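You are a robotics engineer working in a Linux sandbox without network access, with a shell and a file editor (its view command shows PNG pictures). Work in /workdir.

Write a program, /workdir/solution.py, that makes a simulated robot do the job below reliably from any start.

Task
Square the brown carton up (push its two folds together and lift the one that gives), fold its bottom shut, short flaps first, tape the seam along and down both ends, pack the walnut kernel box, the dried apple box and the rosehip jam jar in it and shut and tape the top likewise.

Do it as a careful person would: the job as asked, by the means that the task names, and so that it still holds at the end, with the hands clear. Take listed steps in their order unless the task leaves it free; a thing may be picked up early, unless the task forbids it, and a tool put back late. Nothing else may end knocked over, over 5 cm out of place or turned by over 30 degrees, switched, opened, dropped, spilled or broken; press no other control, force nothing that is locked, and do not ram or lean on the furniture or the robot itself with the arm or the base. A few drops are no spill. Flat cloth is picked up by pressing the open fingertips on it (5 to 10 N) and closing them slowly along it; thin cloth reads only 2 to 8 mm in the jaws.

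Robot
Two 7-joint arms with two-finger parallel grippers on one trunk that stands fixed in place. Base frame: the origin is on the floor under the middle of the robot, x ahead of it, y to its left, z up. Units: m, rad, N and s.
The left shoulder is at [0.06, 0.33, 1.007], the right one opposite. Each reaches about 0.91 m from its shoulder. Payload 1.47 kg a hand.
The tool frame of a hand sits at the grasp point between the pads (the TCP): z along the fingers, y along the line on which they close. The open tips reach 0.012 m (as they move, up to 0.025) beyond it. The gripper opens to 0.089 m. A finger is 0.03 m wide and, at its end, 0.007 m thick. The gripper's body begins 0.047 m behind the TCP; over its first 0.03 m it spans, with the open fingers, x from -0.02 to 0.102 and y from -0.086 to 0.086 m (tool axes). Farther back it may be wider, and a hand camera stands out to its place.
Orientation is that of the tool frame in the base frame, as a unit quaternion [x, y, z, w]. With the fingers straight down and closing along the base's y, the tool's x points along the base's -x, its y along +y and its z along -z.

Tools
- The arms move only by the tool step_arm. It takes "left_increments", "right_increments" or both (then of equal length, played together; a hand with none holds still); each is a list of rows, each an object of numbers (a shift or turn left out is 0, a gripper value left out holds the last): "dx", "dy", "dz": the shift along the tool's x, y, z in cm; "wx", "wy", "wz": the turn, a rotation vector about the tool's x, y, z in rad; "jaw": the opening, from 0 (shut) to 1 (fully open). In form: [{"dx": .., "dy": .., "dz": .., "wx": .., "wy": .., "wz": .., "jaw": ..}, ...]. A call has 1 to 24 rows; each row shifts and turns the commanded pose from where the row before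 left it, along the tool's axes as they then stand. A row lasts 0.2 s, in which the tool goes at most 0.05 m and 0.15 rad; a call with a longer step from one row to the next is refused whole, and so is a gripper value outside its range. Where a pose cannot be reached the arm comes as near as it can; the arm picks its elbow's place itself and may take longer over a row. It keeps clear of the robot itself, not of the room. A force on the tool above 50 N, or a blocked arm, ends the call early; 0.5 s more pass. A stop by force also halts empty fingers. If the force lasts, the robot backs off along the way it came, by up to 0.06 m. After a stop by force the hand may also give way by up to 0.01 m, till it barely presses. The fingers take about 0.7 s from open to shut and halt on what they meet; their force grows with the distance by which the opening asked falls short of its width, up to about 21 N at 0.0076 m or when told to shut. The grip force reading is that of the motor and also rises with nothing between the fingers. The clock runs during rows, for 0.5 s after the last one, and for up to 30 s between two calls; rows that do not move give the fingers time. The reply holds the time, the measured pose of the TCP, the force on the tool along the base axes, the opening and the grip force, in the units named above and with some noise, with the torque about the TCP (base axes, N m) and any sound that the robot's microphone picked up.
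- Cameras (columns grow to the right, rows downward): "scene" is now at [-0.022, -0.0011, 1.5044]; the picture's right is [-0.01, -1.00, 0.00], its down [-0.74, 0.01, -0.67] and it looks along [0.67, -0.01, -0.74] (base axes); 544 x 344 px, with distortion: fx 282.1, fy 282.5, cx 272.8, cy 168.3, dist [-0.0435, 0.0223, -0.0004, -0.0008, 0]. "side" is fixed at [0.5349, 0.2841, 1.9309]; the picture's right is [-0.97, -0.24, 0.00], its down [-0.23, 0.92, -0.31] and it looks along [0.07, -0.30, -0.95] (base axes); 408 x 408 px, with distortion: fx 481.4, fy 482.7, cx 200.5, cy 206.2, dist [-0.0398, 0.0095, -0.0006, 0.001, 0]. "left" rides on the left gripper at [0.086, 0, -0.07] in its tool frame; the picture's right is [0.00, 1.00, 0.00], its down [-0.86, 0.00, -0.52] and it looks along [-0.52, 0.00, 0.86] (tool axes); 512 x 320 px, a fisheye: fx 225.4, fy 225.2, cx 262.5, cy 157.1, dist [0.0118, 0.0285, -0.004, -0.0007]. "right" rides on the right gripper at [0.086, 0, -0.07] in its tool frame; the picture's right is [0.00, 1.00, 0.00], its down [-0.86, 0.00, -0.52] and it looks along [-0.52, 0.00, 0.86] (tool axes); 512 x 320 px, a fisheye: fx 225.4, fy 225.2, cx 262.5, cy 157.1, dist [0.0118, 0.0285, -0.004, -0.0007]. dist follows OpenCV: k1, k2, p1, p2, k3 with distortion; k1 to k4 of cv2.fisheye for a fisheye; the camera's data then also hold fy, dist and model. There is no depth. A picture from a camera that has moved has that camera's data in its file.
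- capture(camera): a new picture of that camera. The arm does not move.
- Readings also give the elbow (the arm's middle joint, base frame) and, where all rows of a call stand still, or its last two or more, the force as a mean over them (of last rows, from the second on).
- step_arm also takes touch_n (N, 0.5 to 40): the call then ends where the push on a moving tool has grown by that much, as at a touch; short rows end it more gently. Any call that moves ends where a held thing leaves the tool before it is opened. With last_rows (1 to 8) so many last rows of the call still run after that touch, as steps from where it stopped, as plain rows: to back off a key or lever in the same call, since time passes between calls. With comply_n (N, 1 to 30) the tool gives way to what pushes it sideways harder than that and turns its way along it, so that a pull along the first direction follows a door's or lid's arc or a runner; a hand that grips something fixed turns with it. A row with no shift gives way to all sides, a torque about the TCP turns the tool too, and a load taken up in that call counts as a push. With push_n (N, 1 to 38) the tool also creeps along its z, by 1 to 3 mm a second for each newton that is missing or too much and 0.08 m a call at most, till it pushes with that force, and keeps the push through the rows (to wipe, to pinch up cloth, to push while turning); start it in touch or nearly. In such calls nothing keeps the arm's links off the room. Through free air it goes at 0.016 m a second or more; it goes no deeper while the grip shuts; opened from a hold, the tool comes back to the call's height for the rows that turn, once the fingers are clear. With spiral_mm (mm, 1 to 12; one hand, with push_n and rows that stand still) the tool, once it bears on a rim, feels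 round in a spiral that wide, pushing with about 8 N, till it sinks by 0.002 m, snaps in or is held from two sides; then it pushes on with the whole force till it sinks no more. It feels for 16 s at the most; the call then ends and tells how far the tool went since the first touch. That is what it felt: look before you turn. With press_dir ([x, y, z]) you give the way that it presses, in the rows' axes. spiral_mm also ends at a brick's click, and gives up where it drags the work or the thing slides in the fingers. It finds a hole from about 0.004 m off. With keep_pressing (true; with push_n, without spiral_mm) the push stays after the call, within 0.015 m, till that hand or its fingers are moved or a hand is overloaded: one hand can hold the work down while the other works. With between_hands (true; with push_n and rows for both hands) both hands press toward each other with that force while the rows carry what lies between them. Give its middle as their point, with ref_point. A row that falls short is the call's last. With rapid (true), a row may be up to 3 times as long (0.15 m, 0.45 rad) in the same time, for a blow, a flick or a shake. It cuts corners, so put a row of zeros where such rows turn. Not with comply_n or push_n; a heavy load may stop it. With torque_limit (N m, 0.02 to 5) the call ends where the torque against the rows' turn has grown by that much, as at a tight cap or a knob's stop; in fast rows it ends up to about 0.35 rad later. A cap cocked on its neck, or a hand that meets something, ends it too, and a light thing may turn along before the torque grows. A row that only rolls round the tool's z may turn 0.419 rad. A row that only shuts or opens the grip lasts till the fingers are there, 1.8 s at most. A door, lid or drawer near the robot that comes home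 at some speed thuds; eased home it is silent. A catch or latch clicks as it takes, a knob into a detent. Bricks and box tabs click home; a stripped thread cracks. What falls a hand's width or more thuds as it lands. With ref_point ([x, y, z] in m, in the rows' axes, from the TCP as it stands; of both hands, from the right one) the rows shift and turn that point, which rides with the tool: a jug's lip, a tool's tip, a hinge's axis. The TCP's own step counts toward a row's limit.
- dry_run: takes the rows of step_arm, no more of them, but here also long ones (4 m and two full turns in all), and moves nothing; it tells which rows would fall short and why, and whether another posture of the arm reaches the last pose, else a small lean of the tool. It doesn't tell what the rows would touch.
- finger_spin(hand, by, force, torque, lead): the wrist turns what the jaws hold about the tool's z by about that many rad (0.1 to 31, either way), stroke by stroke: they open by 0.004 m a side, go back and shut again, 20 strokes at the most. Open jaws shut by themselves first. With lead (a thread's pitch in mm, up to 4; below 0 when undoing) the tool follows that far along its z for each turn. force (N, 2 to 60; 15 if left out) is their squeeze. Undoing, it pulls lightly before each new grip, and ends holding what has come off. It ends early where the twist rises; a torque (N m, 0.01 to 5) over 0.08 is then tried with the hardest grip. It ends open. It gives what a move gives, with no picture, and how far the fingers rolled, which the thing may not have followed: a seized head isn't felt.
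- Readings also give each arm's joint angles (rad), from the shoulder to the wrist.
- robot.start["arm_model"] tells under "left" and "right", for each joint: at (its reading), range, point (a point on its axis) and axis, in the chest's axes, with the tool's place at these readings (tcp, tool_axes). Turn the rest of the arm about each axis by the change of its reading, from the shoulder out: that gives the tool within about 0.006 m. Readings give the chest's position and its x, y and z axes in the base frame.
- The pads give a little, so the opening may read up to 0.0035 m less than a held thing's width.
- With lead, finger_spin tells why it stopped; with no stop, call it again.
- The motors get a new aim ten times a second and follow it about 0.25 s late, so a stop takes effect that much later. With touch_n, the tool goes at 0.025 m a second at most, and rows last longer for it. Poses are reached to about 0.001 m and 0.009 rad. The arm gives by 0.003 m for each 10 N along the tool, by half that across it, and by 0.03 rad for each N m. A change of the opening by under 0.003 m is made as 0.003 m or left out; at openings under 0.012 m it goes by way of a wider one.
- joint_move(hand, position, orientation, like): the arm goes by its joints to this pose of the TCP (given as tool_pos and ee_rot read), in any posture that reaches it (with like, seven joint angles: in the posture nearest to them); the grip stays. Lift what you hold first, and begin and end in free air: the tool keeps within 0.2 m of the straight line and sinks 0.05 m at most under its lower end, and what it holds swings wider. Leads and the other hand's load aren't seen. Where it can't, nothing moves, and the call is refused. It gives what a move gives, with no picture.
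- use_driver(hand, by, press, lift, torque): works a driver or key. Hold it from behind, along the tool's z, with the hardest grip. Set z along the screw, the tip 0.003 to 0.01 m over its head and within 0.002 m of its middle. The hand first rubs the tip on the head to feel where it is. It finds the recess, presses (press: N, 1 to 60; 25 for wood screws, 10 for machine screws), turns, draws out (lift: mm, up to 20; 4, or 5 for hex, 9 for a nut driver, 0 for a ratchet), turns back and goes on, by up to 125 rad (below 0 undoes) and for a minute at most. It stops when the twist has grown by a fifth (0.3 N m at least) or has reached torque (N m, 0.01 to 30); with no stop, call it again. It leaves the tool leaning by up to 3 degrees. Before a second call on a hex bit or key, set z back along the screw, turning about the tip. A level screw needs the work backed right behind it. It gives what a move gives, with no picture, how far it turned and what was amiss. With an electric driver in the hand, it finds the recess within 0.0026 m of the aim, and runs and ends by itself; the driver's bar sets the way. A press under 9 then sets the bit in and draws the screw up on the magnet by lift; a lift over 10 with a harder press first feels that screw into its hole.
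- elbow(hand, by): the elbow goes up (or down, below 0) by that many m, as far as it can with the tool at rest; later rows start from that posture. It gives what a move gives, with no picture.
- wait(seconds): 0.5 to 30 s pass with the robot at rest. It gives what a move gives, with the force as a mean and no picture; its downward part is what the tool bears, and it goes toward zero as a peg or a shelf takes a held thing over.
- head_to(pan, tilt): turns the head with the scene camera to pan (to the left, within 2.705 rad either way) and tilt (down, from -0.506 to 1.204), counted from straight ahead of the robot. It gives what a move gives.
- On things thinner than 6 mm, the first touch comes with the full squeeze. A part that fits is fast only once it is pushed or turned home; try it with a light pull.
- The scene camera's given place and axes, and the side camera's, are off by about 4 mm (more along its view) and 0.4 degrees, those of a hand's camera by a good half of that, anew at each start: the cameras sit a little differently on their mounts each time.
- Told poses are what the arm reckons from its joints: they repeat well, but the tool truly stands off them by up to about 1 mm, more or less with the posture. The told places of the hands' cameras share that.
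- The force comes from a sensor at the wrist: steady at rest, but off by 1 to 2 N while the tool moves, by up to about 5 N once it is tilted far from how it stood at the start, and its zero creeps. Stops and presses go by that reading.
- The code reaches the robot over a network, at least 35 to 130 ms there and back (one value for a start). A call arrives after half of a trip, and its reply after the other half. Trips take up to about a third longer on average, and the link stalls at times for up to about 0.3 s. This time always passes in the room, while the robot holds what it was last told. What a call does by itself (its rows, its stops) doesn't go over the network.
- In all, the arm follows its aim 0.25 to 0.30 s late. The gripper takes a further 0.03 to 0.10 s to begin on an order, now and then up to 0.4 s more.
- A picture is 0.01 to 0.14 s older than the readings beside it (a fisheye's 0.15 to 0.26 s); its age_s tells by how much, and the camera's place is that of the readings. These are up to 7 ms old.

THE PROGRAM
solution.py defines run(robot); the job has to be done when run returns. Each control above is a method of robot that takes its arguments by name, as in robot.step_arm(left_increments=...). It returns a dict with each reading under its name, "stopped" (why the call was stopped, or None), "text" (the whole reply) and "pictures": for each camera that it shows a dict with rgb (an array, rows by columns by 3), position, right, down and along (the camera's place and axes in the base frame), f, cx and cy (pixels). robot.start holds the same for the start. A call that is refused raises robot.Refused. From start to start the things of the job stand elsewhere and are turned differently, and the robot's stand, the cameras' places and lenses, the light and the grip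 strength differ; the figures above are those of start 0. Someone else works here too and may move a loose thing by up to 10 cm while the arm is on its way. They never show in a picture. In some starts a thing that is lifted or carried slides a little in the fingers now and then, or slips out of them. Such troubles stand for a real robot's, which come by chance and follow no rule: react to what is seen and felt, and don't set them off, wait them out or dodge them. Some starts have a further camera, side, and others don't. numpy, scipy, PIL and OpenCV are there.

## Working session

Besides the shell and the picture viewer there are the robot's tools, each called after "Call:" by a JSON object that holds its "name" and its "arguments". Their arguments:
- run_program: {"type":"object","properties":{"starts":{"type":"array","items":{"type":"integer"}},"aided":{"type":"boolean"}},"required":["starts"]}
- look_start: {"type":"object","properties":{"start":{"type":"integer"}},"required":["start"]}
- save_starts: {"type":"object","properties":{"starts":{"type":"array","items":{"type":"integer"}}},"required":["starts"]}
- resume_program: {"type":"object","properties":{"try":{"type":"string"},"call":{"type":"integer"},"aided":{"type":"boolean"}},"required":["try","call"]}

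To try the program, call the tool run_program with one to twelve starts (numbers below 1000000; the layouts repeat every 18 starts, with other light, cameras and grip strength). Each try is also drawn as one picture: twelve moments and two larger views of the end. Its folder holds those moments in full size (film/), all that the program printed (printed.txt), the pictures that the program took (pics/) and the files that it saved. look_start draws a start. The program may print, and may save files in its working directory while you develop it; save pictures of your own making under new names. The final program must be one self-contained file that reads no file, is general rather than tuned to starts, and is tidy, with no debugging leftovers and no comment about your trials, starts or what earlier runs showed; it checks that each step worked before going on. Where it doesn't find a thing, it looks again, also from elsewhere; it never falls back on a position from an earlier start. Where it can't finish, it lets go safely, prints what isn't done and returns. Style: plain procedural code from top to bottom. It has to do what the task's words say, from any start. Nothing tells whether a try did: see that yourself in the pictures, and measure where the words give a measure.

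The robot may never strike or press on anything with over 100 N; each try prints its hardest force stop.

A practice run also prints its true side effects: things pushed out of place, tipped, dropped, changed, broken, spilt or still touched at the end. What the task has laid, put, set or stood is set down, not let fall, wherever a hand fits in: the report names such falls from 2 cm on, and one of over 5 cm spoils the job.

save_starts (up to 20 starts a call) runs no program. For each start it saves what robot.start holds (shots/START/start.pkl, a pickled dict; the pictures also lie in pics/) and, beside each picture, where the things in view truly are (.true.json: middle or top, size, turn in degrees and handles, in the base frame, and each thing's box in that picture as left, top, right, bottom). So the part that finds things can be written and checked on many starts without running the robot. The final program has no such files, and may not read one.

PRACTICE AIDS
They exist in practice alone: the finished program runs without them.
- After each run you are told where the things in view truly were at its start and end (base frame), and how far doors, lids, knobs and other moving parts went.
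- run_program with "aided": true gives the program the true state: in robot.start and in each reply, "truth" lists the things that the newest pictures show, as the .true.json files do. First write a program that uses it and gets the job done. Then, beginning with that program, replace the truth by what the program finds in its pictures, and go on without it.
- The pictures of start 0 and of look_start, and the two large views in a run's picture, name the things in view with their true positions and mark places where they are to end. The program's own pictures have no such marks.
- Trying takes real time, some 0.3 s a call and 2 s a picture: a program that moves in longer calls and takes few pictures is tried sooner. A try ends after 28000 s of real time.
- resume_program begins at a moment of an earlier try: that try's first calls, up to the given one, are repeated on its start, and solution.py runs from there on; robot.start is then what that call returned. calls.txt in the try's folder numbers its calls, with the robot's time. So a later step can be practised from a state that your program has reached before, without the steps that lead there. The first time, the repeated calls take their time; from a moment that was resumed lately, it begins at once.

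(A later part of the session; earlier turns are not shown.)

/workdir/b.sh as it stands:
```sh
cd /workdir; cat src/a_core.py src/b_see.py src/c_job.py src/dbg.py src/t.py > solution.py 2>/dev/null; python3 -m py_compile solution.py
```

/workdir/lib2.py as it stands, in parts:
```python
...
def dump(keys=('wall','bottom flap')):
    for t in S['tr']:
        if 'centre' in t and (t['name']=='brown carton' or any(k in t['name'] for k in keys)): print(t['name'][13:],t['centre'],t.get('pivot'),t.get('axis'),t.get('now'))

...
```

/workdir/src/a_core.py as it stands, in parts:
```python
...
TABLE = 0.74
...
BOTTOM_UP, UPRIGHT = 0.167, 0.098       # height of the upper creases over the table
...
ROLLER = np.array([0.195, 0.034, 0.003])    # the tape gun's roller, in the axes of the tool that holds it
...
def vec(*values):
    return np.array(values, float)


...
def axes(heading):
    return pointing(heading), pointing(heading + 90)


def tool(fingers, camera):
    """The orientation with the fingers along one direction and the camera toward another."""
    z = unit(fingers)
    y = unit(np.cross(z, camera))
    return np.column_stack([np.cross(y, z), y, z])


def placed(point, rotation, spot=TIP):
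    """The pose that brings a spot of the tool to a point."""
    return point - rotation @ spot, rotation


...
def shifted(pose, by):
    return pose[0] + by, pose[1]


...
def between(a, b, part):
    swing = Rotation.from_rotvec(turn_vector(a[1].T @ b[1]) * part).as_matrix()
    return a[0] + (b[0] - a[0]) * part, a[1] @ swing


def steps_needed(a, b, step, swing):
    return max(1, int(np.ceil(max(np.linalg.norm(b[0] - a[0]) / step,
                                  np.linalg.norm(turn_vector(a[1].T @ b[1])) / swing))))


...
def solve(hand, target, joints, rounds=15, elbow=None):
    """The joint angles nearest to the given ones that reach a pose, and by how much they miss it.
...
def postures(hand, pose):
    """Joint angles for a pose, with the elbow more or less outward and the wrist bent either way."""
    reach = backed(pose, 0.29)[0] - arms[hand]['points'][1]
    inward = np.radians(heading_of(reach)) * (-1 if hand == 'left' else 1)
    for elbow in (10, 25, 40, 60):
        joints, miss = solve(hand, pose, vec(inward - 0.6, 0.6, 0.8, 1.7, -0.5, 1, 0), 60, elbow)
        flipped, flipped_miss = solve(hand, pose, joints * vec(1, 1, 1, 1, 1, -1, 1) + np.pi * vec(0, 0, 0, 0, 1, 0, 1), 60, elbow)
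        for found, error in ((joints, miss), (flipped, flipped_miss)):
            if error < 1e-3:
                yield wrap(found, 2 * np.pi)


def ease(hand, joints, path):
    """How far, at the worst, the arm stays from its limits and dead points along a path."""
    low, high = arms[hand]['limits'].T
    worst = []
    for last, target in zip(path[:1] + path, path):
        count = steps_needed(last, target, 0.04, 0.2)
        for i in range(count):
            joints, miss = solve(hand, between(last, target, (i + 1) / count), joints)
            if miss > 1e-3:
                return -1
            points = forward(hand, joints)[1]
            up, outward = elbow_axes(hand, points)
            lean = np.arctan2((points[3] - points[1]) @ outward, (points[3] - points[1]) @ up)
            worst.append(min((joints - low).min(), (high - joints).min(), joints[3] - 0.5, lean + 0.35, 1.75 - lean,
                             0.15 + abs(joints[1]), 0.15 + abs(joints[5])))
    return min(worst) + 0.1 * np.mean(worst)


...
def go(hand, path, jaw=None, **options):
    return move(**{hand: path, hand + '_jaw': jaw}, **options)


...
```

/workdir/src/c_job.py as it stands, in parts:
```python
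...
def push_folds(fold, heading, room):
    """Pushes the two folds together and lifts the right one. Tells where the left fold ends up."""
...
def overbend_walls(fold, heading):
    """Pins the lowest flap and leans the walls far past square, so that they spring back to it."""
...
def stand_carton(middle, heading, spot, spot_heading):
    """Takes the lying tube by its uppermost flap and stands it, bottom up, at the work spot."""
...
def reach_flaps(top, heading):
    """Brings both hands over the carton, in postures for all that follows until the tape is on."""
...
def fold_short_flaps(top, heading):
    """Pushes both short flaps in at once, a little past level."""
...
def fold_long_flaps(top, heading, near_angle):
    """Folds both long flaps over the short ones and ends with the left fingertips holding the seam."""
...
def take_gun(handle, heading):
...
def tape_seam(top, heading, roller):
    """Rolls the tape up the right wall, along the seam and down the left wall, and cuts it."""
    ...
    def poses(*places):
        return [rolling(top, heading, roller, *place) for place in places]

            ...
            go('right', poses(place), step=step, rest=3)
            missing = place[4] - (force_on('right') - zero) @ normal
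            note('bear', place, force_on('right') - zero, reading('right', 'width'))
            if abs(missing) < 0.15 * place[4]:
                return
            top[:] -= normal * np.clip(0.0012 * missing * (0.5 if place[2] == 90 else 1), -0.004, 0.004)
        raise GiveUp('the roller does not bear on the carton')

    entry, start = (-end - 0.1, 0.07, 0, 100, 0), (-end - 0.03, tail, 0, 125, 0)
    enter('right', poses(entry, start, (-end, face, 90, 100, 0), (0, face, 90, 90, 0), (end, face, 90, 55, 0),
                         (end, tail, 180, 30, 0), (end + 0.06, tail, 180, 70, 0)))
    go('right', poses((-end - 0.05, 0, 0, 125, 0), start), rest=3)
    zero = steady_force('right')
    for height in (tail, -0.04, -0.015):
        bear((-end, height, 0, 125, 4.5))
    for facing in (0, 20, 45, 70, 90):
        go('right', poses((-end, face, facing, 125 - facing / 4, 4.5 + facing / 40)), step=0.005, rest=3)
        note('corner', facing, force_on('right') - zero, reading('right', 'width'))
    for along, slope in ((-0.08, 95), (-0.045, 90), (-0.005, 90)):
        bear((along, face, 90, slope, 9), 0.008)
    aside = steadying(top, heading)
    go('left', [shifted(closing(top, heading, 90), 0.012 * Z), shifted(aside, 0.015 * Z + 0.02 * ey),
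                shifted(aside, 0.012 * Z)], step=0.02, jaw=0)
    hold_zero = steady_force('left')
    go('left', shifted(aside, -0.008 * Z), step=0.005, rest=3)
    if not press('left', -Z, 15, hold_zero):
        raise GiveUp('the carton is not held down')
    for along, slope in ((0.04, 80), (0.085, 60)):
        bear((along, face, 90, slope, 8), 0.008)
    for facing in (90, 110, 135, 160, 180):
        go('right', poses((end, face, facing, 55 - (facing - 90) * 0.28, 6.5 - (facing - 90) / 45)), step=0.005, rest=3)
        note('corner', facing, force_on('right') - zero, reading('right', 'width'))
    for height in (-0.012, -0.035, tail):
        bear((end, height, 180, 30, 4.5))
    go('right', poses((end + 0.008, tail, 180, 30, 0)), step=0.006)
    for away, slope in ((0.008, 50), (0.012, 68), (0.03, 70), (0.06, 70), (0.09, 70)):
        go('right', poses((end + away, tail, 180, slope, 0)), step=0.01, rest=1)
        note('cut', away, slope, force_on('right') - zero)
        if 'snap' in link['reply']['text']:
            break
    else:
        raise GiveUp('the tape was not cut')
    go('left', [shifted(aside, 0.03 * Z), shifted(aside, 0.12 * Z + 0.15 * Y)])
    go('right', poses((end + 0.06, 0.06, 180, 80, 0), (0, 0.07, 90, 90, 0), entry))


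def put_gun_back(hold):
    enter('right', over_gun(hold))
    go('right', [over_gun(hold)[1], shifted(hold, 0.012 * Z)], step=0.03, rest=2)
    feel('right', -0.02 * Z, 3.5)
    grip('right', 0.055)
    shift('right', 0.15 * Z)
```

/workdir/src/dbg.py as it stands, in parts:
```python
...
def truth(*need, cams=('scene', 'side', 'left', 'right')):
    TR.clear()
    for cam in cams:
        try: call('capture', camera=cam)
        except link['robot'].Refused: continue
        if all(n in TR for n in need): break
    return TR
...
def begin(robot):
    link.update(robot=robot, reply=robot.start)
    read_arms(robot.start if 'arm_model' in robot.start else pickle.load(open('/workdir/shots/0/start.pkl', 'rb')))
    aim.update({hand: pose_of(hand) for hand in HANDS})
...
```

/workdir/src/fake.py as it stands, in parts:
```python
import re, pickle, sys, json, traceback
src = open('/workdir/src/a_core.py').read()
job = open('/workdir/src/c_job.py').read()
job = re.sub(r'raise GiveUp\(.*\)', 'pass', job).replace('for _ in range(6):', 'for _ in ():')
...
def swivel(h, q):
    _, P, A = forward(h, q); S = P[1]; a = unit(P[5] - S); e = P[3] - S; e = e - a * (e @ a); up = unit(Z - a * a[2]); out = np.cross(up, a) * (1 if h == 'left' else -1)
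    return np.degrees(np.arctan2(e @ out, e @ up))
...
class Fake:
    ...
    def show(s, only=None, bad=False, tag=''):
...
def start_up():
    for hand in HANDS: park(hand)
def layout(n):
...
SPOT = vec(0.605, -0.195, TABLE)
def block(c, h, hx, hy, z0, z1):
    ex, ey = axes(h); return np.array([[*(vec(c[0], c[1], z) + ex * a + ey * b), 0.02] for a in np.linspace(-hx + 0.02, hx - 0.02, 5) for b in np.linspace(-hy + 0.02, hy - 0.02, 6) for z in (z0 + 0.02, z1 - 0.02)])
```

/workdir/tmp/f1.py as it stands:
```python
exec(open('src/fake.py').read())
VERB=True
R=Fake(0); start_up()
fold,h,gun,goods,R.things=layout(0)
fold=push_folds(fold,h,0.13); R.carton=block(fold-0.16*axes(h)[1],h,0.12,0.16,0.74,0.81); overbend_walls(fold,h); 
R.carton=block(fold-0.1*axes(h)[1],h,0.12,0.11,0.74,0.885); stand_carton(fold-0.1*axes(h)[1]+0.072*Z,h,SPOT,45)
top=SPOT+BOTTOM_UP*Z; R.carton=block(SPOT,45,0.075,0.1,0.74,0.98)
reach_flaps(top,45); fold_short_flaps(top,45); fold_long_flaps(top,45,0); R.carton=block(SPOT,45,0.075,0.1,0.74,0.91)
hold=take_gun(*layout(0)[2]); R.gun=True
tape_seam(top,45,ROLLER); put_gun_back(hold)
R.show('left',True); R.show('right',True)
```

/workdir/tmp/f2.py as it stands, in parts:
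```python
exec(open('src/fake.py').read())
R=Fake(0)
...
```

```bash
cd /workdir; python3 - <<'E'
s=open('src/c_job.py').read()
s=s.replace("entry, start = (-end - 0.1, 0.07, 0, 100, 0), (-end - 0.03, tail, 0, 125, 0)","entry, start = (-end - 0.06, 0.12, 0, 100, 0), (-end - 0.02, tail, 0, 122, 0)")
s=s.replace("180, 30,","180, 35,").replace("0, 125,","0, 122,").replace("125 - facing / 4","122 - facing / 4").replace("55 - (facing - 90) * 0.28","55 - (facing - 90) * 0.22")
open('src/c_job.py','w').write(s)
s=open('src/a_core.py').read()
s=s.replace("(10, 25, 40, 60)","(10, 25, 42, 60)")
open('src/a_core.py','w').write(s)
E
sed -i 's/,45/,50/g' tmp/f1.py; python3 tmp/f1.py
```

```text
  enter left 0 0.75 [-0.1  0.8  1.1  1.4 -0.9  1.1  1.1]
  enter right 0 0.86 [-1.3  0.7  1.4  1.8 -0.8  1.2  0.3]
  enter left 0 0.74 [-0.1  0.7  1.3  2.  -2.   1.1  1.9]
  enter left 2 0.70 [-0.3  0.7  0.7  1.9 -1.4 -1.  -1.1]
  enter left 0 0.21 [-0.2  0.5  1.2  2.5  0.3 -1.2 -0.6]
  enter right 0 0.31 [-0.3  0.7  0.6  0.7 -0.2  1.7 -0.7]
  enter right 0 0.79 [-0.9  0.6  0.8  1.2 -0.4  1.5 -0.2]
  enter right 0 0.35 [-1.   0.8  1.1  1.3  1.   0.8  1.6]
  enter right 0 0.79 [-0.9  0.6  0.8  1.2 -0.4  1.5 -0.2]
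 stand_carton:107 l -0.2 1.2 0.6 1.8 -1.4 -1.0 -1.5 el 0.35 0.36 1.09 phi 32  low=0.018
 stand_carton:108 l -0.1 1.2 0.6 1.6 -1.3 -0.9 -1.4 el 0.35 0.32 1.06 phi 35  low=0.018 things=0.009
 stand_carton:109 l -0.1 1.2 0.6 1.6 -1.3 -0.9 -1.4 el 0.35 0.32 1.06 phi 35  low=0.018 things=0.009
 fold_long_fl:187 l 0.3 1.0 0.9 2.2 0.2 -1.5 -0.7 el 0.29 0.21 1.15 phi 42  lim=0.164(j6)
 tape_seam:260 r -1.0 0.8 1.1 1.3 1.0 0.8 1.6 el 0.22 -0.48 1.20 phi 42  swing=0.018
 tape_seam:281 r -2.1 0.6 2.6 2.8 2.8 0.7 -0.9 el 0.02 -0.45 1.28 phi 17  gap=0.014
 tape_seam:294 r -0.5 1.5 2.9 0.7 1.6 -1.2 -0.6 el 0.32 -0.45 1.08 phi 164  lim=0.166(j3) MISS=0.052 q4=0.61
 put_gun_back:298 r -0.9 0.6 0.8 1.2 -0.4 1.5 -0.2 el 0.21 -0.46 1.23 phi 25  swing=-0.059
```

```bash
cd /workdir; python3 - <<'E'
s=open('src/c_job.py').read()
s=s.replace("""    go('right', poses((end + 0.06, 0.06, 180, 80, 0), (0, 0.07, 90, 90, 0), entry))""","""    go('right', poses((end + 0.06, 0.03, 180, 75, 0), (end, 0.13, 180, 75, 0)))""")
s=s.replace("(-end - 0.06, 0.12, 0, 100, 0)","(-end - 0.08, 0.12, 0, 100, 0)")
open('src/c_job.py','w').write(s)
s=open('src/a_core.py').read()
s=s.replace("""                             0.15 + abs(joints[1]), 0.15 + abs(joints[5])))""","""                             0.15 + abs(joints[1]), 0.15 + abs(joints[5]),
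                             10 * max(0.45 - points[5, 0], points[5, 2] - TABLE - 0.125)))""")
s=s.replace("stays from its limits and dead points along a path.","stays from its limits, its dead points and the table along a path.")
open('src/a_core.py','w').write(s)
E
cat > tmp/f1.py <<'E'
exec(open('src/fake.py').read())
for n in range(18):
    R=Fake(n); start_up()
    fold,h,gun,goods,R.things=layout(n); ex,ey=axes(h)
    room=min([(s[:3]-fold)@ey-0.033 for s in R.things if abs((s[:3]-fold)@ex)<0.15]+[1]); print(n,'h %.0f room %.3f'%(h,room))
    try:
        fold=push_folds(fold,h,room); R.carton=block(fold-0.16*axes(h)[1],h,0.12,0.16,0.74,0.81); overbend_walls(fold,h); 
        R.carton=block(fold-0.1*axes(h)[1],h,0.12,0.11,0.74,0.885); stand_carton(fold-0.1*axes(h)[1]+0.072*Z,h,SPOT,50)
        top=SPOT+BOTTOM_UP*Z; R.carton=block(SPOT,50,0.075,0.1,0.74,0.98)
        if n==0:
            reach_flaps(top,50); fold_short_flaps(top,50); fold_long_flaps(top,50,0); R.carton=block(SPOT,50,0.075,0.1,0.74,0.91)
            hold=take_gun(*gun); R.gun=True
            tape_seam(top,50,ROLLER); put_gun_back(hold)
        else: take_gun(*gun)
    except GiveUp as e: print(e)
    R.show('left',True); R.show('right',True)
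E
python3 tmp/f1.py 2>&1 | cut -c1-150 | sed 's/ el .* phi/ phi/' | awk '{k=$1 $2; if(k!=p) print; p=k}' | head -120
```

```text
0 h 0 room 0.129
  enter left 0 0.21 [-0.2  0.5  1.2  2.5  0.3 -1.2 -0.6]
 fold_long_fl:187 l 0.3 1.0 0.9 2.2 0.2 -1.5 -0.7 phi 42  lim=0.164(j6)
 tape_seam:260 r -0.9 0.8 1.1 1.2 1.0 0.8 1.6 phi 42  swing=0.009
 tape_seam:281 r -2.1 0.6 2.7 2.8 2.8 0.7 -0.9 phi 16  gap=0.014
 put_gun_back:298 r -0.9 0.6 0.8 1.2 -0.4 1.5 -0.2 phi 25  swing=0.005
1 h 23 room 0.102
  enter left 0 -1.00 [ 1.1  1.1  0.2  0.7 -1.3  1.3  1.7]
the left hand cannot reach its work
Traceback (most recent call last):
  File "/workdir/tmp/f1.py", line 4, in <module>
    fold,h,gun,goods,R.things=layout(n); ex,ey=axes(h)
                              ~~~~~~^^^
  File "<string>", line 105, in layout
KeyError: 'brown carton'
```

```bash
cd /workdir; python3 - <<'E'
import json,glob
for n in range(18):
    T={}
    for f in glob.glob('shots/%d/pics/*.true.json'%n): T.update({t['name']:t for t in json.load(open(f))['things']})
    c=T.get('brown carton'); g=T.get('blue tape gun'); b=T.get('brown carton back wall')
    print(n,c and (c['centre'][:2],c['yaw']),g and (g['centre'][:2],g['yaw']), '' if c else (b and (b['centre'],b['axis'])))
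E
```

```text
0 ([0.674, -0.18], -90.0) None 
1 ([0.655, -0.252], -67.0) None 
2 None None ([0.674, -0.27, 0.751], [-1.0, 0.0, 0.0])
3 ([0.642, -0.224], -78.0) None 
4 ([0.643, -0.194], -84.0) None 
5 None None ([0.674, -0.27, 0.751], [-1.0, 0.0, 0.0])
6 ([0.668, -0.169], -85.0) ([0.698, -0.497], 4.0) 
7 ([0.662, -0.178], -85.0) None 
8 ([0.632, -0.267], -62.0) ([0.731, -0.63], 18.0) 
9 ([0.664, -0.219], -97.0) None 
10 None None ([0.62, -0.333, 0.751], [-0.94, 0.33, 0.0])
11 ([0.67, -0.133], -81.0) None 
12 None ([0.689, -0.515], -6.0) ([0.645, -0.338, 0.751], [-1.0, 0.06, 0.0])
13 ([0.652, -0.193], -72.0) None 
14 ([0.646, -0.122], -89.0) None 
15 ([0.625, -0.196], -79.0) None 
16 ([0.628, -0.192], -84.0) None 
17 ([0.663, -0.15], -84.0) ([0.701, -0.542], 18.0) 
```

```bash
cd /workdir; cat > src/t.py <<'E'
def run(robot):
    begin(robot)
    start_up()
    T = dict(truth('x'))
    pickle.dump(T, open('truth.pkl', 'wb'))
E
sh b.sh; cat > tmp/f2.py <<'E'
exec(open('src/fake.py').read())
R=Fake(1)
def track(hand,q,path):
    for last,t in zip(path[:1]+path,path):
        n=steps_needed(last,t,0.04,0.2)
        for i in range(n): q,m=solve(hand,between(last,t,(i+1)/n),q); print(np.round(q,2),'%.0f %.4f'%(swivel(hand,q),m))
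fold,h,gun,goods,R.things=layout(1); ex,ey=axes(h); print(fold)
left = placed(fold - 0.015 * ex + 0.005 * ey, tool(-Z - 0.16 * ey + 0.27 * ex, ex), vec(-0.008, 0.006, 0.025))
path=[shifted(left, 0.2 * Z - 0.04 * ex), left, (left[0] - 0.038*ey, tool(-Z - 0.7 * ey + 0.2 * ex, ex))]
P=list(postures('left',path[0])); print(np.round(P,1)); track('left',P[0],path)
E
python3 tmp/f2.py
```

```text
[ 0.616 -0.16   0.74 ]
[[ 0.7  0.7  0.3  1.2 -0.4  1.1  1.4]
 [ 0.5  0.8  0.6  1.1 -0.7  1.2  1.5]
 [ 0.3  0.9  1.   1.1 -1.   1.3  1.6]
 [ 0.2  1.   1.3  1.1 -1.2  1.5  1.7]]
[ 0.67  0.69  0.26  1.17 -0.41  1.1   1.43] 10 0.0000
[ 0.66  0.71  0.25  1.22 -0.43  1.03  1.45] 10 0.0000
[ 0.65  0.75  0.24  1.26 -0.44  0.95  1.46] 10 0.0000
[ 0.65  0.79  0.23  1.28 -0.46  0.89  1.47] 10 0.0000
[ 0.65  0.85  0.22  1.28 -0.47  0.83  1.48] 9 0.0000
[ 0.64  0.91  0.2   1.27 -0.49  0.78  1.49] 9 0.0000
[ 0.64  0.97  0.19  1.25 -0.5   0.73  1.5 ] 9 0.0000
[ 0.59  0.95  0.22  1.35 -0.5   0.52  1.51] 10 0.0000
[ 0.54  0.96  0.25  1.42 -0.49  0.31  1.51] 12 0.0000
[ 0.48  1.    0.29  1.45 -0.49  0.12  1.49] 14 0.0000
```

Call:
{"name": "run_program", "arguments": {"starts": [2,5,10,12], "aided": true}}

```text
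start 2: the program ran to its end; ended at 15 s after 13 calls; force stops 0; side effects: none; picture: runs/041_start2/film.png
truly, at the start (base frame, m): walnut kernel box middle [0.598, 0.237, 0.769], turned 0.0 degrees; brown carton inside top [0.632, -0.13, 0.813], turned -90.0 degrees; dried apple box middle [0.598, 0.142, 0.767], turned 5.0 degrees; rosehip jam jar middle [0.598, 0.329, 0.781], turned 10.0 degrees; produce board middle [0.598, 0.234, 0.744], turned 0.0 degrees; brown carton back bottom flap middle [0.591, -0.27, 0.751], turned to 0.0 degrees (shut 90.0, open 0.0); brown carton front bottom flap middle [0.591, -0.13, 0.742], turned to 0.0 degrees (shut 90.0, open 0.0); brown carton left bottom flap middle [0.595, -0.1, 0.748], turned to 0.0 degrees (shut 90.0, open 0.0); brown carton back wall middle [0.674, -0.27, 0.751], turned to 178.0 degrees (shut 90.0, open 0.0); brown carton left wall middle [0.674, -0.1, 0.748], turned to 2.0 degrees (shut 90.0, open 0.0)
truly, at the end (base frame, m): walnut kernel box middle [0.598, 0.237, 0.769], turned 0.0 degrees; brown carton inside top [0.632, -0.13, 0.813], turned -90.0 degrees; dried apple box middle [0.598, 0.142, 0.767], turned 5.0 degrees; rosehip jam jar middle [0.598, 0.329, 0.781], turned 10.0 degrees; blue tape gun middle [0.719, -0.46, 0.769], turned 0.0 degrees; brown carton right bottom flap middle [0.595, -0.3, 0.744], turned to -0.0 degrees (shut 90.0, open 0.0); brown carton back bottom flap middle [0.591, -0.27, 0.751], turned to 0.0 degrees (shut 90.0, open 0.0)
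truly, parts that move: brown carton back bottom flap turns from 90 (shut) to 0 (open) degrees: 0 at the start, 0 to 0 on the way, 0 at the end; brown carton front bottom flap turns from 90 (shut) to 0 (open) degrees: 0 at the start, 0 to 0 on the way, 0 at the end; brown carton left bottom flap turns from 90 (shut) to 0 (open) degrees: 0 at the start, 0 to 0 on the way, 0 at the end; brown carton back wall turns from 90 (shut) to 0 (open) degrees: 178 at the start, 178 to 178 on the way, 178 at the end; brown carton left wall turns from 90 (shut) to 0 (open) degrees: 2 at the start, 2 to 2 on the way, 2 at the end; brown carton back top flap turns from 90 (shut) to 0 (open) degrees: 0 at the start, 0 to 0 on the way, 0 at the end; brown carton right bottom flap turns from 90 (shut) to 0 (open) degrees: -0 at the start, -0 to -0 on the way, -0 at the end

start 5: the program ran to its end; ended at 14 s after 13 calls; force stops 0; side effects: none; picture: runs/041_start5/film.png
truly, at the start (base frame, m): walnut kernel box middle [0.732, 0.186, 0.769], turned -136.0 degrees; brown carton inside top [0.632, -0.13, 0.813], turned -90.0 degrees; dried apple box middle [0.666, 0.253, 0.767], turned -130.0 degrees; rosehip jam jar middle [0.797, 0.12, 0.781], turned -126.0 degrees; brown carton back bottom flap middle [0.591, -0.27, 0.751], turned to 0.0 degrees (shut 90.0, open 0.0); brown carton front bottom flap middle [0.591, -0.13, 0.742], turned to 0.0 degrees (shut 90.0, open 0.0); brown carton left bottom flap middle [0.595, -0.1, 0.748], turned to 0.0 degrees (shut 90.0, open 0.0); brown carton back wall middle [0.674, -0.27, 0.751], turned to 178.0 degrees (shut 90.0, open 0.0); brown carton left wall middle [0.674, -0.1, 0.748], turned to 2.0 degrees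 (shut 90.0, open 0.0); brown carton left top flap middle [0.754, -0.1, 0.748], turned to 0.0 degrees (shut 90.0, open 0.0); brown carton back top flap middle [0.758, -0.27, 0.751], turned to 0.0 degrees (shut 90.0, open 0.0); brown carton front top flap middle [0.758, -0.13, 0.742], turned to 0.0 degrees (shut 90.0, open 0.0)
truly, at the end (base frame, m): walnut kernel box middle [0.732, 0.186, 0.769], turned -136.0 degrees; brown carton inside top [0.632, -0.13, 0.813], turned -90.0 degrees; dried apple box middle [0.666, 0.253, 0.767], turned -130.0 degrees; rosehip jam jar middle [0.797, 0.12, 0.781], turned -126.0 degrees; blue tape gun middle [0.719, -0.46, 0.769], turned 0.0 degrees; brown carton right bottom flap middle [0.595, -0.3, 0.744], turned to -0.0 degrees (shut 90.0, open 0.0); brown carton back bottom flap middle [0.591, -0.27, 0.751], turned to 0.0 degrees (shut 90.0, open 0.0)
truly, parts that move: brown carton back bottom flap turns from 90 (shut) to 0 (open) degrees: 0 at the start, 0 to 0 on the way, 0 at the end; brown carton front bottom flap turns from 90 (shut) to 0 (open) degrees: 0 at the start, 0 to 0 on the way, 0 at the end; brown carton left bottom flap turns from 90 (shut) to 0 (open) degrees: 0 at the start, 0 to 0 on the way, 0 at the end; brown carton back wall turns from 90 (shut) to 0 (open) degrees: 178 at the start, 178 to 178 on the way, 178 at the end; brown carton left wall turns from 90 (shut) to 0 (open) degrees: 2 at the start, 2 to 2 on the way, 2 at the end; brown carton left top flap turns from 90 (shut) to 0 (open) degrees: 0 at the start, 0 to 0 on the way, 0 at the end; brown carton back top flap turns from 90 (shut) to 0 (open) degrees: 0 at the start, 0 to 0 on the way, 0 at the end; brown carton front top flap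 turns from 90 (shut) to 0 (open) degrees: 0 at the start, 0 to 0 on the way, 0 at the end

start 10: the program ran to its end; ended at 14 s after 13 calls; force stops 0; side effects: none; picture: runs/041_start10/film.png
truly, at the start (base frame, m): walnut kernel box middle [0.664, 0.128, 0.769], turned -82.0 degrees; brown carton inside top [0.627, -0.187, 0.813], turned -110.0 degrees; dried apple box middle [0.57, 0.114, 0.767], turned -76.0 degrees; rosehip jam jar middle [0.755, 0.141, 0.781], turned -72.0 degrees; produce board middle [0.661, 0.127, 0.744], turned -82.0 degrees; brown carton back bottom flap middle [0.541, -0.305, 0.751], turned to 0.0 degrees (shut 90.0, open 0.0); brown carton right bottom flap middle [0.535, -0.334, 0.744], turned to -0.0 degrees (shut 90.0, open 0.0); brown carton front bottom flap middle [0.588, -0.173, 0.742], turned to 0.0 degrees (shut 90.0, open 0.0); brown carton left bottom flap middle [0.602, -0.146, 0.748], turned to 0.0 degrees (shut 90.0, open 0.0); brown carton back wall middle [0.62, -0.333, 0.751], turned to 178.0 degrees (shut 90.0, open 0.0); brown carton left wall middle [0.677, -0.172, 0.748], turned to 2.0 degrees (shut 90.0, open 0.0)
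truly, at the end (base frame, m): walnut kernel box middle [0.664, 0.128, 0.769], turned -82.0 degrees; brown carton inside top [0.627, -0.187, 0.813], turned -110.0 degrees; dried apple box middle [0.57, 0.114, 0.767], turned -76.0 degrees; rosehip jam jar middle [0.755, 0.141, 0.781], turned -72.0 degrees; brown carton right bottom flap middle [0.535, -0.334, 0.744], turned to -0.0 degrees (shut 90.0, open 0.0); blue tape gun middle [0.726, -0.555, 0.769], turned -13.0 degrees; brown carton right wall middle [0.61, -0.361, 0.744], turned to 2.0 degrees (shut 90.0, open 0.0); brown carton back bottom flap middle [0.541, -0.305, 0.751], turned to 0.0 degrees (shut 90.0, open 0.0); brown carton back wall middle [0.62, -0.333, 0.751], turned to 178.0 degrees (shut 90.0, open 0.0); brown carton right top flap middle [0.685, -0.388, 0.744], turned to -0.0 degrees (shut 90.0, open 0.0); brown carton back top flap middle [0.699, -0.361, 0.751], turned to 0.0 degrees (shut 90.0, open 0.0)
truly, parts that move: brown carton back bottom flap turns from 90 (shut) to 0 (open) degrees: 0 at the start, 0 to 0 on the way, 0 at the end; brown carton right bottom flap turns from 90 (shut) to 0 (open) degrees: -0 at the start, -0 to -0 on the way, -0 at the end; brown carton front bottom flap turns from 90 (shut) to 0 (open) degrees: 0 at the start, 0 to 0 on the way, 0 at the end; brown carton left bottom flap turns from 90 (shut) to 0 (open) degrees: 0 at the start, 0 to 0 on the way, 0 at the end; brown carton back wall turns from 90 (shut) to 0 (open) degrees: 178 at the start, 178 to 178 on the way, 178 at the end; brown carton left wall turns from 90 (shut) to 0 (open) degrees: 2 at the start, 2 to 2 on the way, 2 at the end; brown carton back top flap turns from 90 (shut) to 0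 (open) degrees: 0 at the start, 0 to 0 on the way, 0 at the end; brown carton right wall turns from 90 (shut) to 0 (open) degrees: 2 at the start, 2 to 2 on the way, 2 at the end

start 12: the program ran to its end; ended at 13 s after 13 calls; force stops 0; side effects: none; picture: runs/041_start12/film.png
truly, at the start (base frame, m): walnut kernel box middle [0.711, 0.032, 0.769], turned -99.0 degrees; brown carton inside top [0.612, -0.195, 0.813], turned -94.0 degrees; dried apple box middle [0.617, 0.048, 0.767], turned -94.0 degrees; rosehip jam jar middle [0.802, 0.018, 0.781], turned -89.0 degrees; brown carton back bottom flap middle [0.562, -0.333, 0.751], turned to 0.0 degrees (shut 90.0, open 0.0); brown carton front bottom flap middle [0.57, -0.193, 0.742], turned to 0.0 degrees (shut 90.0, open 0.0); brown carton left bottom flap middle [0.576, -0.163, 0.748], turned to 0.0 degrees (shut 90.0, open 0.0); brown carton back wall middle [0.645, -0.338, 0.751], turned to 178.0 degrees (shut 90.0, open 0.0); brown carton left wall middle [0.656, -0.168, 0.748], turned to 2.0 degrees (shut 90.0, open 0.0); brown carton back top flap middle [0.729, -0.343, 0.751], turned to 0.0 degrees (shut 90.0, open 0.0); brown carton front top flap middle [0.738, -0.203, 0.742], turned to 0.0 degrees (shut 90.0, open 0.0); brown carton left top flap middle [0.736, -0.173, 0.748], turned to 0.0 degrees (shut 90.0, open 0.0); blue tape gun middle [0.689, -0.515, 0.769], turned -6.0 degrees
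truly, at the end (base frame, m): walnut kernel box middle [0.711, 0.032, 0.769], turned -99.0 degrees; brown carton inside top [0.612, -0.195, 0.813], turned -94.0 degrees; dried apple box middle [0.617, 0.048, 0.767], turned -94.0 degrees; rosehip jam jar middle [0.802, 0.018, 0.781], turned -89.0 degrees; blue tape gun middle [0.689, -0.515, 0.769], turned -6.0 degrees; brown carton right bottom flap middle [0.564, -0.363, 0.744], turned to -0.0 degrees (shut 90.0, open 0.0); brown carton back bottom flap middle [0.562, -0.333, 0.751], turned to 0.0 degrees (shut 90.0, open 0.0); brown carton right wall middle [0.644, -0.368, 0.744], turned to 2.0 degrees (shut 90.0, open 0.0); brown carton back wall middle [0.645, -0.338, 0.751], turned to 178.0 degrees (shut 90.0, open 0.0)
truly, parts that move: brown carton back bottom flap turns from 90 (shut) to 0 (open) degrees: 0 at the start, 0 to 0 on the way, 0 at the end; brown carton front bottom flap turns from 90 (shut) to 0 (open) degrees: 0 at the start, 0 to 0 on the way, 0 at the end; brown carton left bottom flap turns from 90 (shut) to 0 (open) degrees: 0 at the start, 0 to 0 on the way, 0 at the end; brown carton back wall turns from 90 (shut) to 0 (open) degrees: 178 at the start, 178 to 178 on the way, 178 at the end; brown carton left wall turns from 90 (shut) to 0 (open) degrees: 2 at the start, 2 to 2 on the way, 2 at the end; brown carton back top flap turns from 90 (shut) to 0 (open) degrees: 0 at the start, 0 to 0 on the way, 0 at the end; brown carton front top flap turns from 90 (shut) to 0 (open) degrees: 0 at the start, 0 to 0 on the way, 0 at the end; brown carton left top flap turns from 90 (shut) to 0 (open) degrees: 0 at the start, 0 to 0 on the way, 0 at the end
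```

```bash
cd /workdir && ls && cat b.sh && wc -l src/* && cat src/a_core.py
```

```text
__pycache__
b.sh
kin.py
lib0.py
lib1.py
lib2.py
pics
runs
shots
solution.py
src
start0
tmp
tr.sh
cd /workdir; cat src/a_core.py src/b_see.py src/c_job.py src/dbg.py src/t.py > solution.py 2>/dev/null; python3 -m py_compile solution.py
  335 src/a_core.py
    0 src/b_see.py
  302 src/c_job.py
   58 src/dbg.py
  113 src/fake.py
    5 src/t.py
  813 total
"""Makes up a flat carton, tapes its bottom, packs three goods in it and tapes its top.

A pose is a pair (position, rotation matrix) in the base frame. The carton's axes are
ex (across the seam, away from the robot) and ey (along the seam, to the left).
"""
import cv2
import numpy as np
from scipy.spatial.transform import Rotation

X, Y, Z = np.eye(3)
HANDS = ('left', 'right')
TIP = np.array([0, 0, 0.025])           # end of the shut fingers, in the tool's axes
FULL_JAW = 0.0887

TABLE = 0.74
LENGTH, WIDTH, HEIGHT, FLAP = 0.2, 0.143, 0.096, 0.07
WALL_SPAN = 0.14                        # a short wall, from crease to crease
BOTTOM_UP, UPRIGHT = 0.167, 0.098       # height of the upper creases over the table
BOARD = TABLE + 0.009
GOODS = {'walnut kernel box': (0.085, 0.052, 0.040),
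         'dried apple box': (0.095, 0.055, 0.036),
         'rosehip jam jar': (0.052, 0.052, 0.064)}
ROLLER = np.array([0.195, 0.034, 0.003])    # the tape gun's roller, in the axes of the tool that holds it
ROLLER_RADIUS = 0.012

link = {}       # the robot and what it told last
aim = {}        # the commanded pose of each hand
arms = {}       # the joints of each arm


class GiveUp(Exception):
    """A step of the job cannot be done."""


# ---------------------------------------------------------------- geometry

def vec(*values):
    return np.array(values, float)


def unit(v):
    return np.asarray(v, float) / np.linalg.norm(v)


def sin(degrees):
    return np.sin(np.radians(degrees))


def cos(degrees):
    return np.cos(np.radians(degrees))


def turn(axis, degrees):
    return cv2.Rodrigues(np.asarray(axis, float) * np.radians(degrees))[0]


def turn_vector(rotation):
    return Rotation.from_matrix(rotation).as_rotvec()


def heading_of(v):
    return float(np.degrees(np.arctan2(v[1], v[0])))


def wrap(degrees, period=360):
    return (degrees + period / 2) % period - period / 2


def pointing(heading, down=0):
    return vec(cos(heading) * cos(down), sin(heading) * cos(down), -sin(down))


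def axes(heading):
    return pointing(heading), pointing(heading + 90)


def tool(fingers, camera):
    """The orientation with the fingers along one direction and the camera toward another."""
    z = unit(fingers)
    y = unit(np.cross(z, camera))
    return np.column_stack([np.cross(y, z), y, z])


def placed(point, rotation, spot=TIP):
    """The pose that brings a spot of the tool to a point."""
    return point - rotation @ spot, rotation


def tip_on(point, normal, rotation):
    """The pose in which the shut fingertips touch a face at a point."""
    half = 0.015 * abs(normal @ rotation[:, 0]) + 0.006 * abs(normal @ rotation[:, 1])
    return placed(point + half * normal, rotation)


def shifted(pose, by):
    return pose[0] + by, pose[1]


def backed(pose, by):
    return pose[0] - by * pose[1][:, 2], pose[1]


def tip_reach(width):
    """How far the fingertips reach beyond the grasp point at an opening."""
    return float(np.interp(width, [0, 0.02, 0.04, 0.06, 0.075, FULL_JAW],
                           [0.025, 0.0245, 0.023, 0.02, 0.0165, 0.012]))


def between(a, b, part):
    swing = Rotation.from_rotvec(turn_vector(a[1].T @ b[1]) * part).as_matrix()
    return a[0] + (b[0] - a[0]) * part, a[1] @ swing


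def steps_needed(a, b, step, swing):
    return max(1, int(np.ceil(max(np.linalg.norm(b[0] - a[0]) / step,
                                  np.linalg.norm(turn_vector(a[1].T @ b[1])) / swing))))


# ---------------------------------------------------------------- the arms

def read_arms(start):
    chest = np.array(start['chest position'])
    for hand, model in start['arm_model'].items():
        arms[hand] = dict(at=np.array(model['at']), limits=np.array(model['range']),
                          points=np.array(model['point']) + chest,
                          axes=np.array([unit(a) for a in model['axis']]),
                          tcp=np.array(model['tcp']) + chest,
                          rotation=Rotation.from_matrix(np.array(model['tool_axes']).T).as_matrix())


def forward(hand, joints):
    """The tool's pose and the joints' points and axes at these joint angles."""
    arm = arms[hand]
    rotation, shift = np.eye(3), np.zeros(3)
    points, directions = np.zeros((7, 3)), np.zeros((7, 3))
    for i in range(7):
        points[i], directions[i] = rotation @ arm['points'][i] + shift, rotation @ arm['axes'][i]
        swing = cv2.Rodrigues(directions[i] * (joints[i] - arm['at'][i]))[0]
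        rotation, shift = swing @ rotation, swing @ (shift - points[i]) + points[i]
    return (rotation @ arm['tcp'] + shift, rotation @ arm['rotation']), points, directions


def elbow_axes(hand, points):
    """Up and outward, seen across the line from the shoulder to the wrist."""
    line = unit(points[5] - points[1])
    up = unit(Z - line * line[2])
    return up, np.cross(up, line) * (1 if hand == 'left' else -1)


def solve(hand, target, joints, rounds=15, elbow=None):
    """The joint angles nearest to the given ones that reach a pose, and by how much they miss it.

    With elbow, the elbow also leans outward by that many degrees.
    """
    for _ in range(rounds):
        (position, rotation), points, directions = forward(hand, joints)
        error = np.r_[target[0] - position, 0.3 * turn_vector(target[1] @ rotation.T)]
        jacobian = np.vstack([np.cross(directions, position - points).T, 0.3 * directions.T])
        if elbow is not None:
            up, outward = elbow_axes(hand, points)
            across = outward * cos(elbow) - up * sin(elbow)
            error = np.r_[error, (points[1] - points[3]) @ across]
            jacobian = np.vstack([jacobian, np.r_[np.cross(directions[:3], points[3] - points[:3]) @ across, np.zeros(4)]])
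        miss = np.linalg.norm(error)
        if miss < 2e-4:
            break
        change = jacobian.T @ np.linalg.solve(jacobian @ jacobian.T + (1e-5 + 0.02 * miss) * np.eye(len(error)), error)
        joints = joints + change * min(1, 0.4 / np.abs(change).max())
    return joints, miss


def postures(hand, pose):
    """Joint angles for a pose, with the elbow more or less outward and the wrist bent either way."""
    reach = backed(pose, 0.29)[0] - arms[hand]['points'][1]
    inward = np.radians(heading_of(reach)) * (-1 if hand == 'left' else 1)
    for elbow in (10, 25, 42, 60):
        joints, miss = solve(hand, pose, vec(inward - 0.6, 0.6, 0.8, 1.7, -0.5, 1, 0), 60, elbow)
        flipped, flipped_miss = solve(hand, pose, joints * vec(1, 1, 1, 1, 1, -1, 1) + np.pi * vec(0, 0, 0, 0, 1, 0, 1), 60, elbow)
        for found, error in ((joints, miss), (flipped, flipped_miss)):
            if error < 1e-3:
                yield wrap(found, 2 * np.pi)


def ease(hand, joints, path):
    """How far, at the worst, the arm stays from its limits, its dead points and the table along a path."""
    low, high = arms[hand]['limits'].T
    worst = []
    for last, target in zip(path[:1] + path, path):
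        count = steps_needed(last, target, 0.04, 0.2)
        for i in range(count):
            joints, miss = solve(hand, between(last, target, (i + 1) / count), joints)
            if miss > 1e-3:
                return -1
            points = forward(hand, joints)[1]
            up, outward = elbow_axes(hand, points)
            lean = np.arctan2((points[3] - points[1]) @ outward, (points[3] - points[1]) @ up)
            worst.append(min((joints - low).min(), (high - joints).min(), joints[3] - 0.5, lean + 0.35, 1.75 - lean,
                             0.15 + abs(joints[1]), 0.15 + abs(joints[5]),
                             10 * max(0.45 - points[5, 0], points[5, 2] - TABLE - 0.125)))
    return min(worst) + 0.1 * np.mean(worst)


# ---------------------------------------------------------------- moving

def call(name, **arguments):
    link['reply'] = getattr(link['robot'], name)(**arguments)
    return link['reply']


def reading(hand, name):
    return link['reply'][hand + '_' + name]


def pose_of(hand):
    return np.array(reading(hand, 'tool_pos')), Rotation.from_quat(reading(hand, 'ee_rot')).as_matrix()


def force_on(hand):
    return np.array(reading(hand, 'wrist_force'))


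def tip_of(hand):
    position, rotation = pose_of(hand)
    return position + rotation @ TIP


def move(left=None, right=None, step=0.04, swing=0.13, rest=0, left_jaw=None, right_jaw=None, touch=None):
    """Takes each hand through its poses, in step with the other. True if a touch ended it."""
    paths = {hand: path if isinstance(path, list) else [path]
             for hand, path in zip(HANDS, (left, right)) if path is not None}
    jaws = dict(left=left_jaw, right=right_jaw)
    poses, last = {hand: [] for hand in paths}, dict(aim)
    for i in range(max(len(path) for path in paths.values())):
        targets = {hand: path[min(i, len(path) - 1)] for hand, path in paths.items()}
        count = max(steps_needed(last[hand], targets[hand], step, swing) for hand in paths)
        for hand in paths:
            poses[hand] += [between(last[hand], targets[hand], (j + 1) / count) for j in range(count)]
        last = targets
    for hand in paths:
        poses[hand] += [last[hand]] * rest
    for first in range(0, len(poses[hand]), 24):
        arguments = {} if touch is None else {'touch_n': touch}
        for hand in paths:
            rows = arguments[hand + '_increments'] = []
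            for target in poses[hand][first:first + 24]:
                position, rotation = aim[hand]
                values = np.r_[100 * rotation.T @ (target[0] - position), turn_vector(rotation.T @ target[1])]
                rows.append(dict(zip(('dx', 'dy', 'dz', 'wx', 'wy', 'wz'), np.round(values, 6).tolist())))
                if jaws[hand] is not None:
                    rows[-1]['jaw'] = min(1.0, float(jaws[hand]) / FULL_JAW)
                aim[hand] = target
        reply = call('step_arm', **arguments)
        if reply['stopped']:
            aim.update({hand: pose_of(hand) for hand in HANDS})
            if touch is not None and 'as was asked' in reply['stopped']:
                return True
            raise GiveUp('the arms were stopped: ' + reply['stopped'])
        for hand in paths:
            if hand + ' hand out of reach' in reply['text']:
                wanted, aim[hand] = aim[hand], pose_of(hand)
                if np.linalg.norm(wanted[0] - aim[hand][0]) > 0.015:
                    raise GiveUp('the %s hand cannot reach its place' % hand)
    return False


def go(hand, path, jaw=None, **options):
    return move(**{hand: path, hand + '_jaw': jaw}, **options)


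def shift(hand, by, **options):
    return go(hand, shifted(aim[hand], by), **options)


def grip(hand, opening):
    """Sets the jaws, waits for them and tells their opening."""
    go(hand, aim[hand], jaw=opening, rest=5)
    return reading(hand, 'width')


def feel(hand, by, force=2.0):
    """Moves slowly until the hand touches something. True if it did."""
    return shift(hand, by, step=0.003, touch=force)


def steady_force(hand):
    go(hand, aim[hand], rest=3)
    return force_on(hand)


def press(hand, direction, force, zero, depth=0.03):
    """Leans along a direction until the hand pushes with this force. True if it does."""
    gone = 0
    for _ in range(8):
        missing = force + (force_on(hand) - zero) @ direction
        if abs(missing) < 1.5:
            return True
        more = float(np.clip(0.0007 * missing, -0.008, min(0.008, depth - gone)))
        gone += more
        shift(hand, more * direction, step=0.004, rest=3)
    return False


def swing_to(hand, goal):
    """Takes the arm through free air to these joint angles, in a straight line between the joint angles."""
    start = np.array(reading(hand, 'joint angles'))
    count = int(np.ceil(np.abs(goal - start).max() / 1.0))
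    for i in range(count):
        joints = start + (goal - start) * (i + 1) / count
        aim[hand] = forward(hand, joints)[0]
        reply = call('joint_move', hand=hand, position=aim[hand][0].tolist(), like=joints.tolist(),
                     orientation=Rotation.from_matrix(aim[hand][1]).as_quat().tolist())
        if reply['stopped']:
            aim[hand] = pose_of(hand)
            raise GiveUp('the %s arm was stopped: %s' % (hand, reply['stopped']))


def enter(hand, *paths):
    """Swings the arm to the start of the easiest of these paths, in the best posture for it. Tells which."""
    choices = [(ease(hand, joints, path), i, joints) for i, path in enumerate(paths) for joints in postures(hand, path[0])]
    score, i, joints = max(choices, key=lambda choice: choice[0], default=(-1, 0, None))
    note('enter', hand, i, score, joints)
    if score < 0.05:
        raise GiveUp('the %s hand cannot reach its work' % hand)
    swing_to(hand, joints)
    return i


def rise(hand, height=1.08):
    shift(hand, max(0, height - aim[hand][0][2]) * Z)


def park(hand):
    """Lifts the hand clear and swings it out of the head camera's view."""
    rise(hand)
    swing_to(hand, vec(-1.3, 0.25, 0.8, 1.7, -0.2, 1.5, -0.4))
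```

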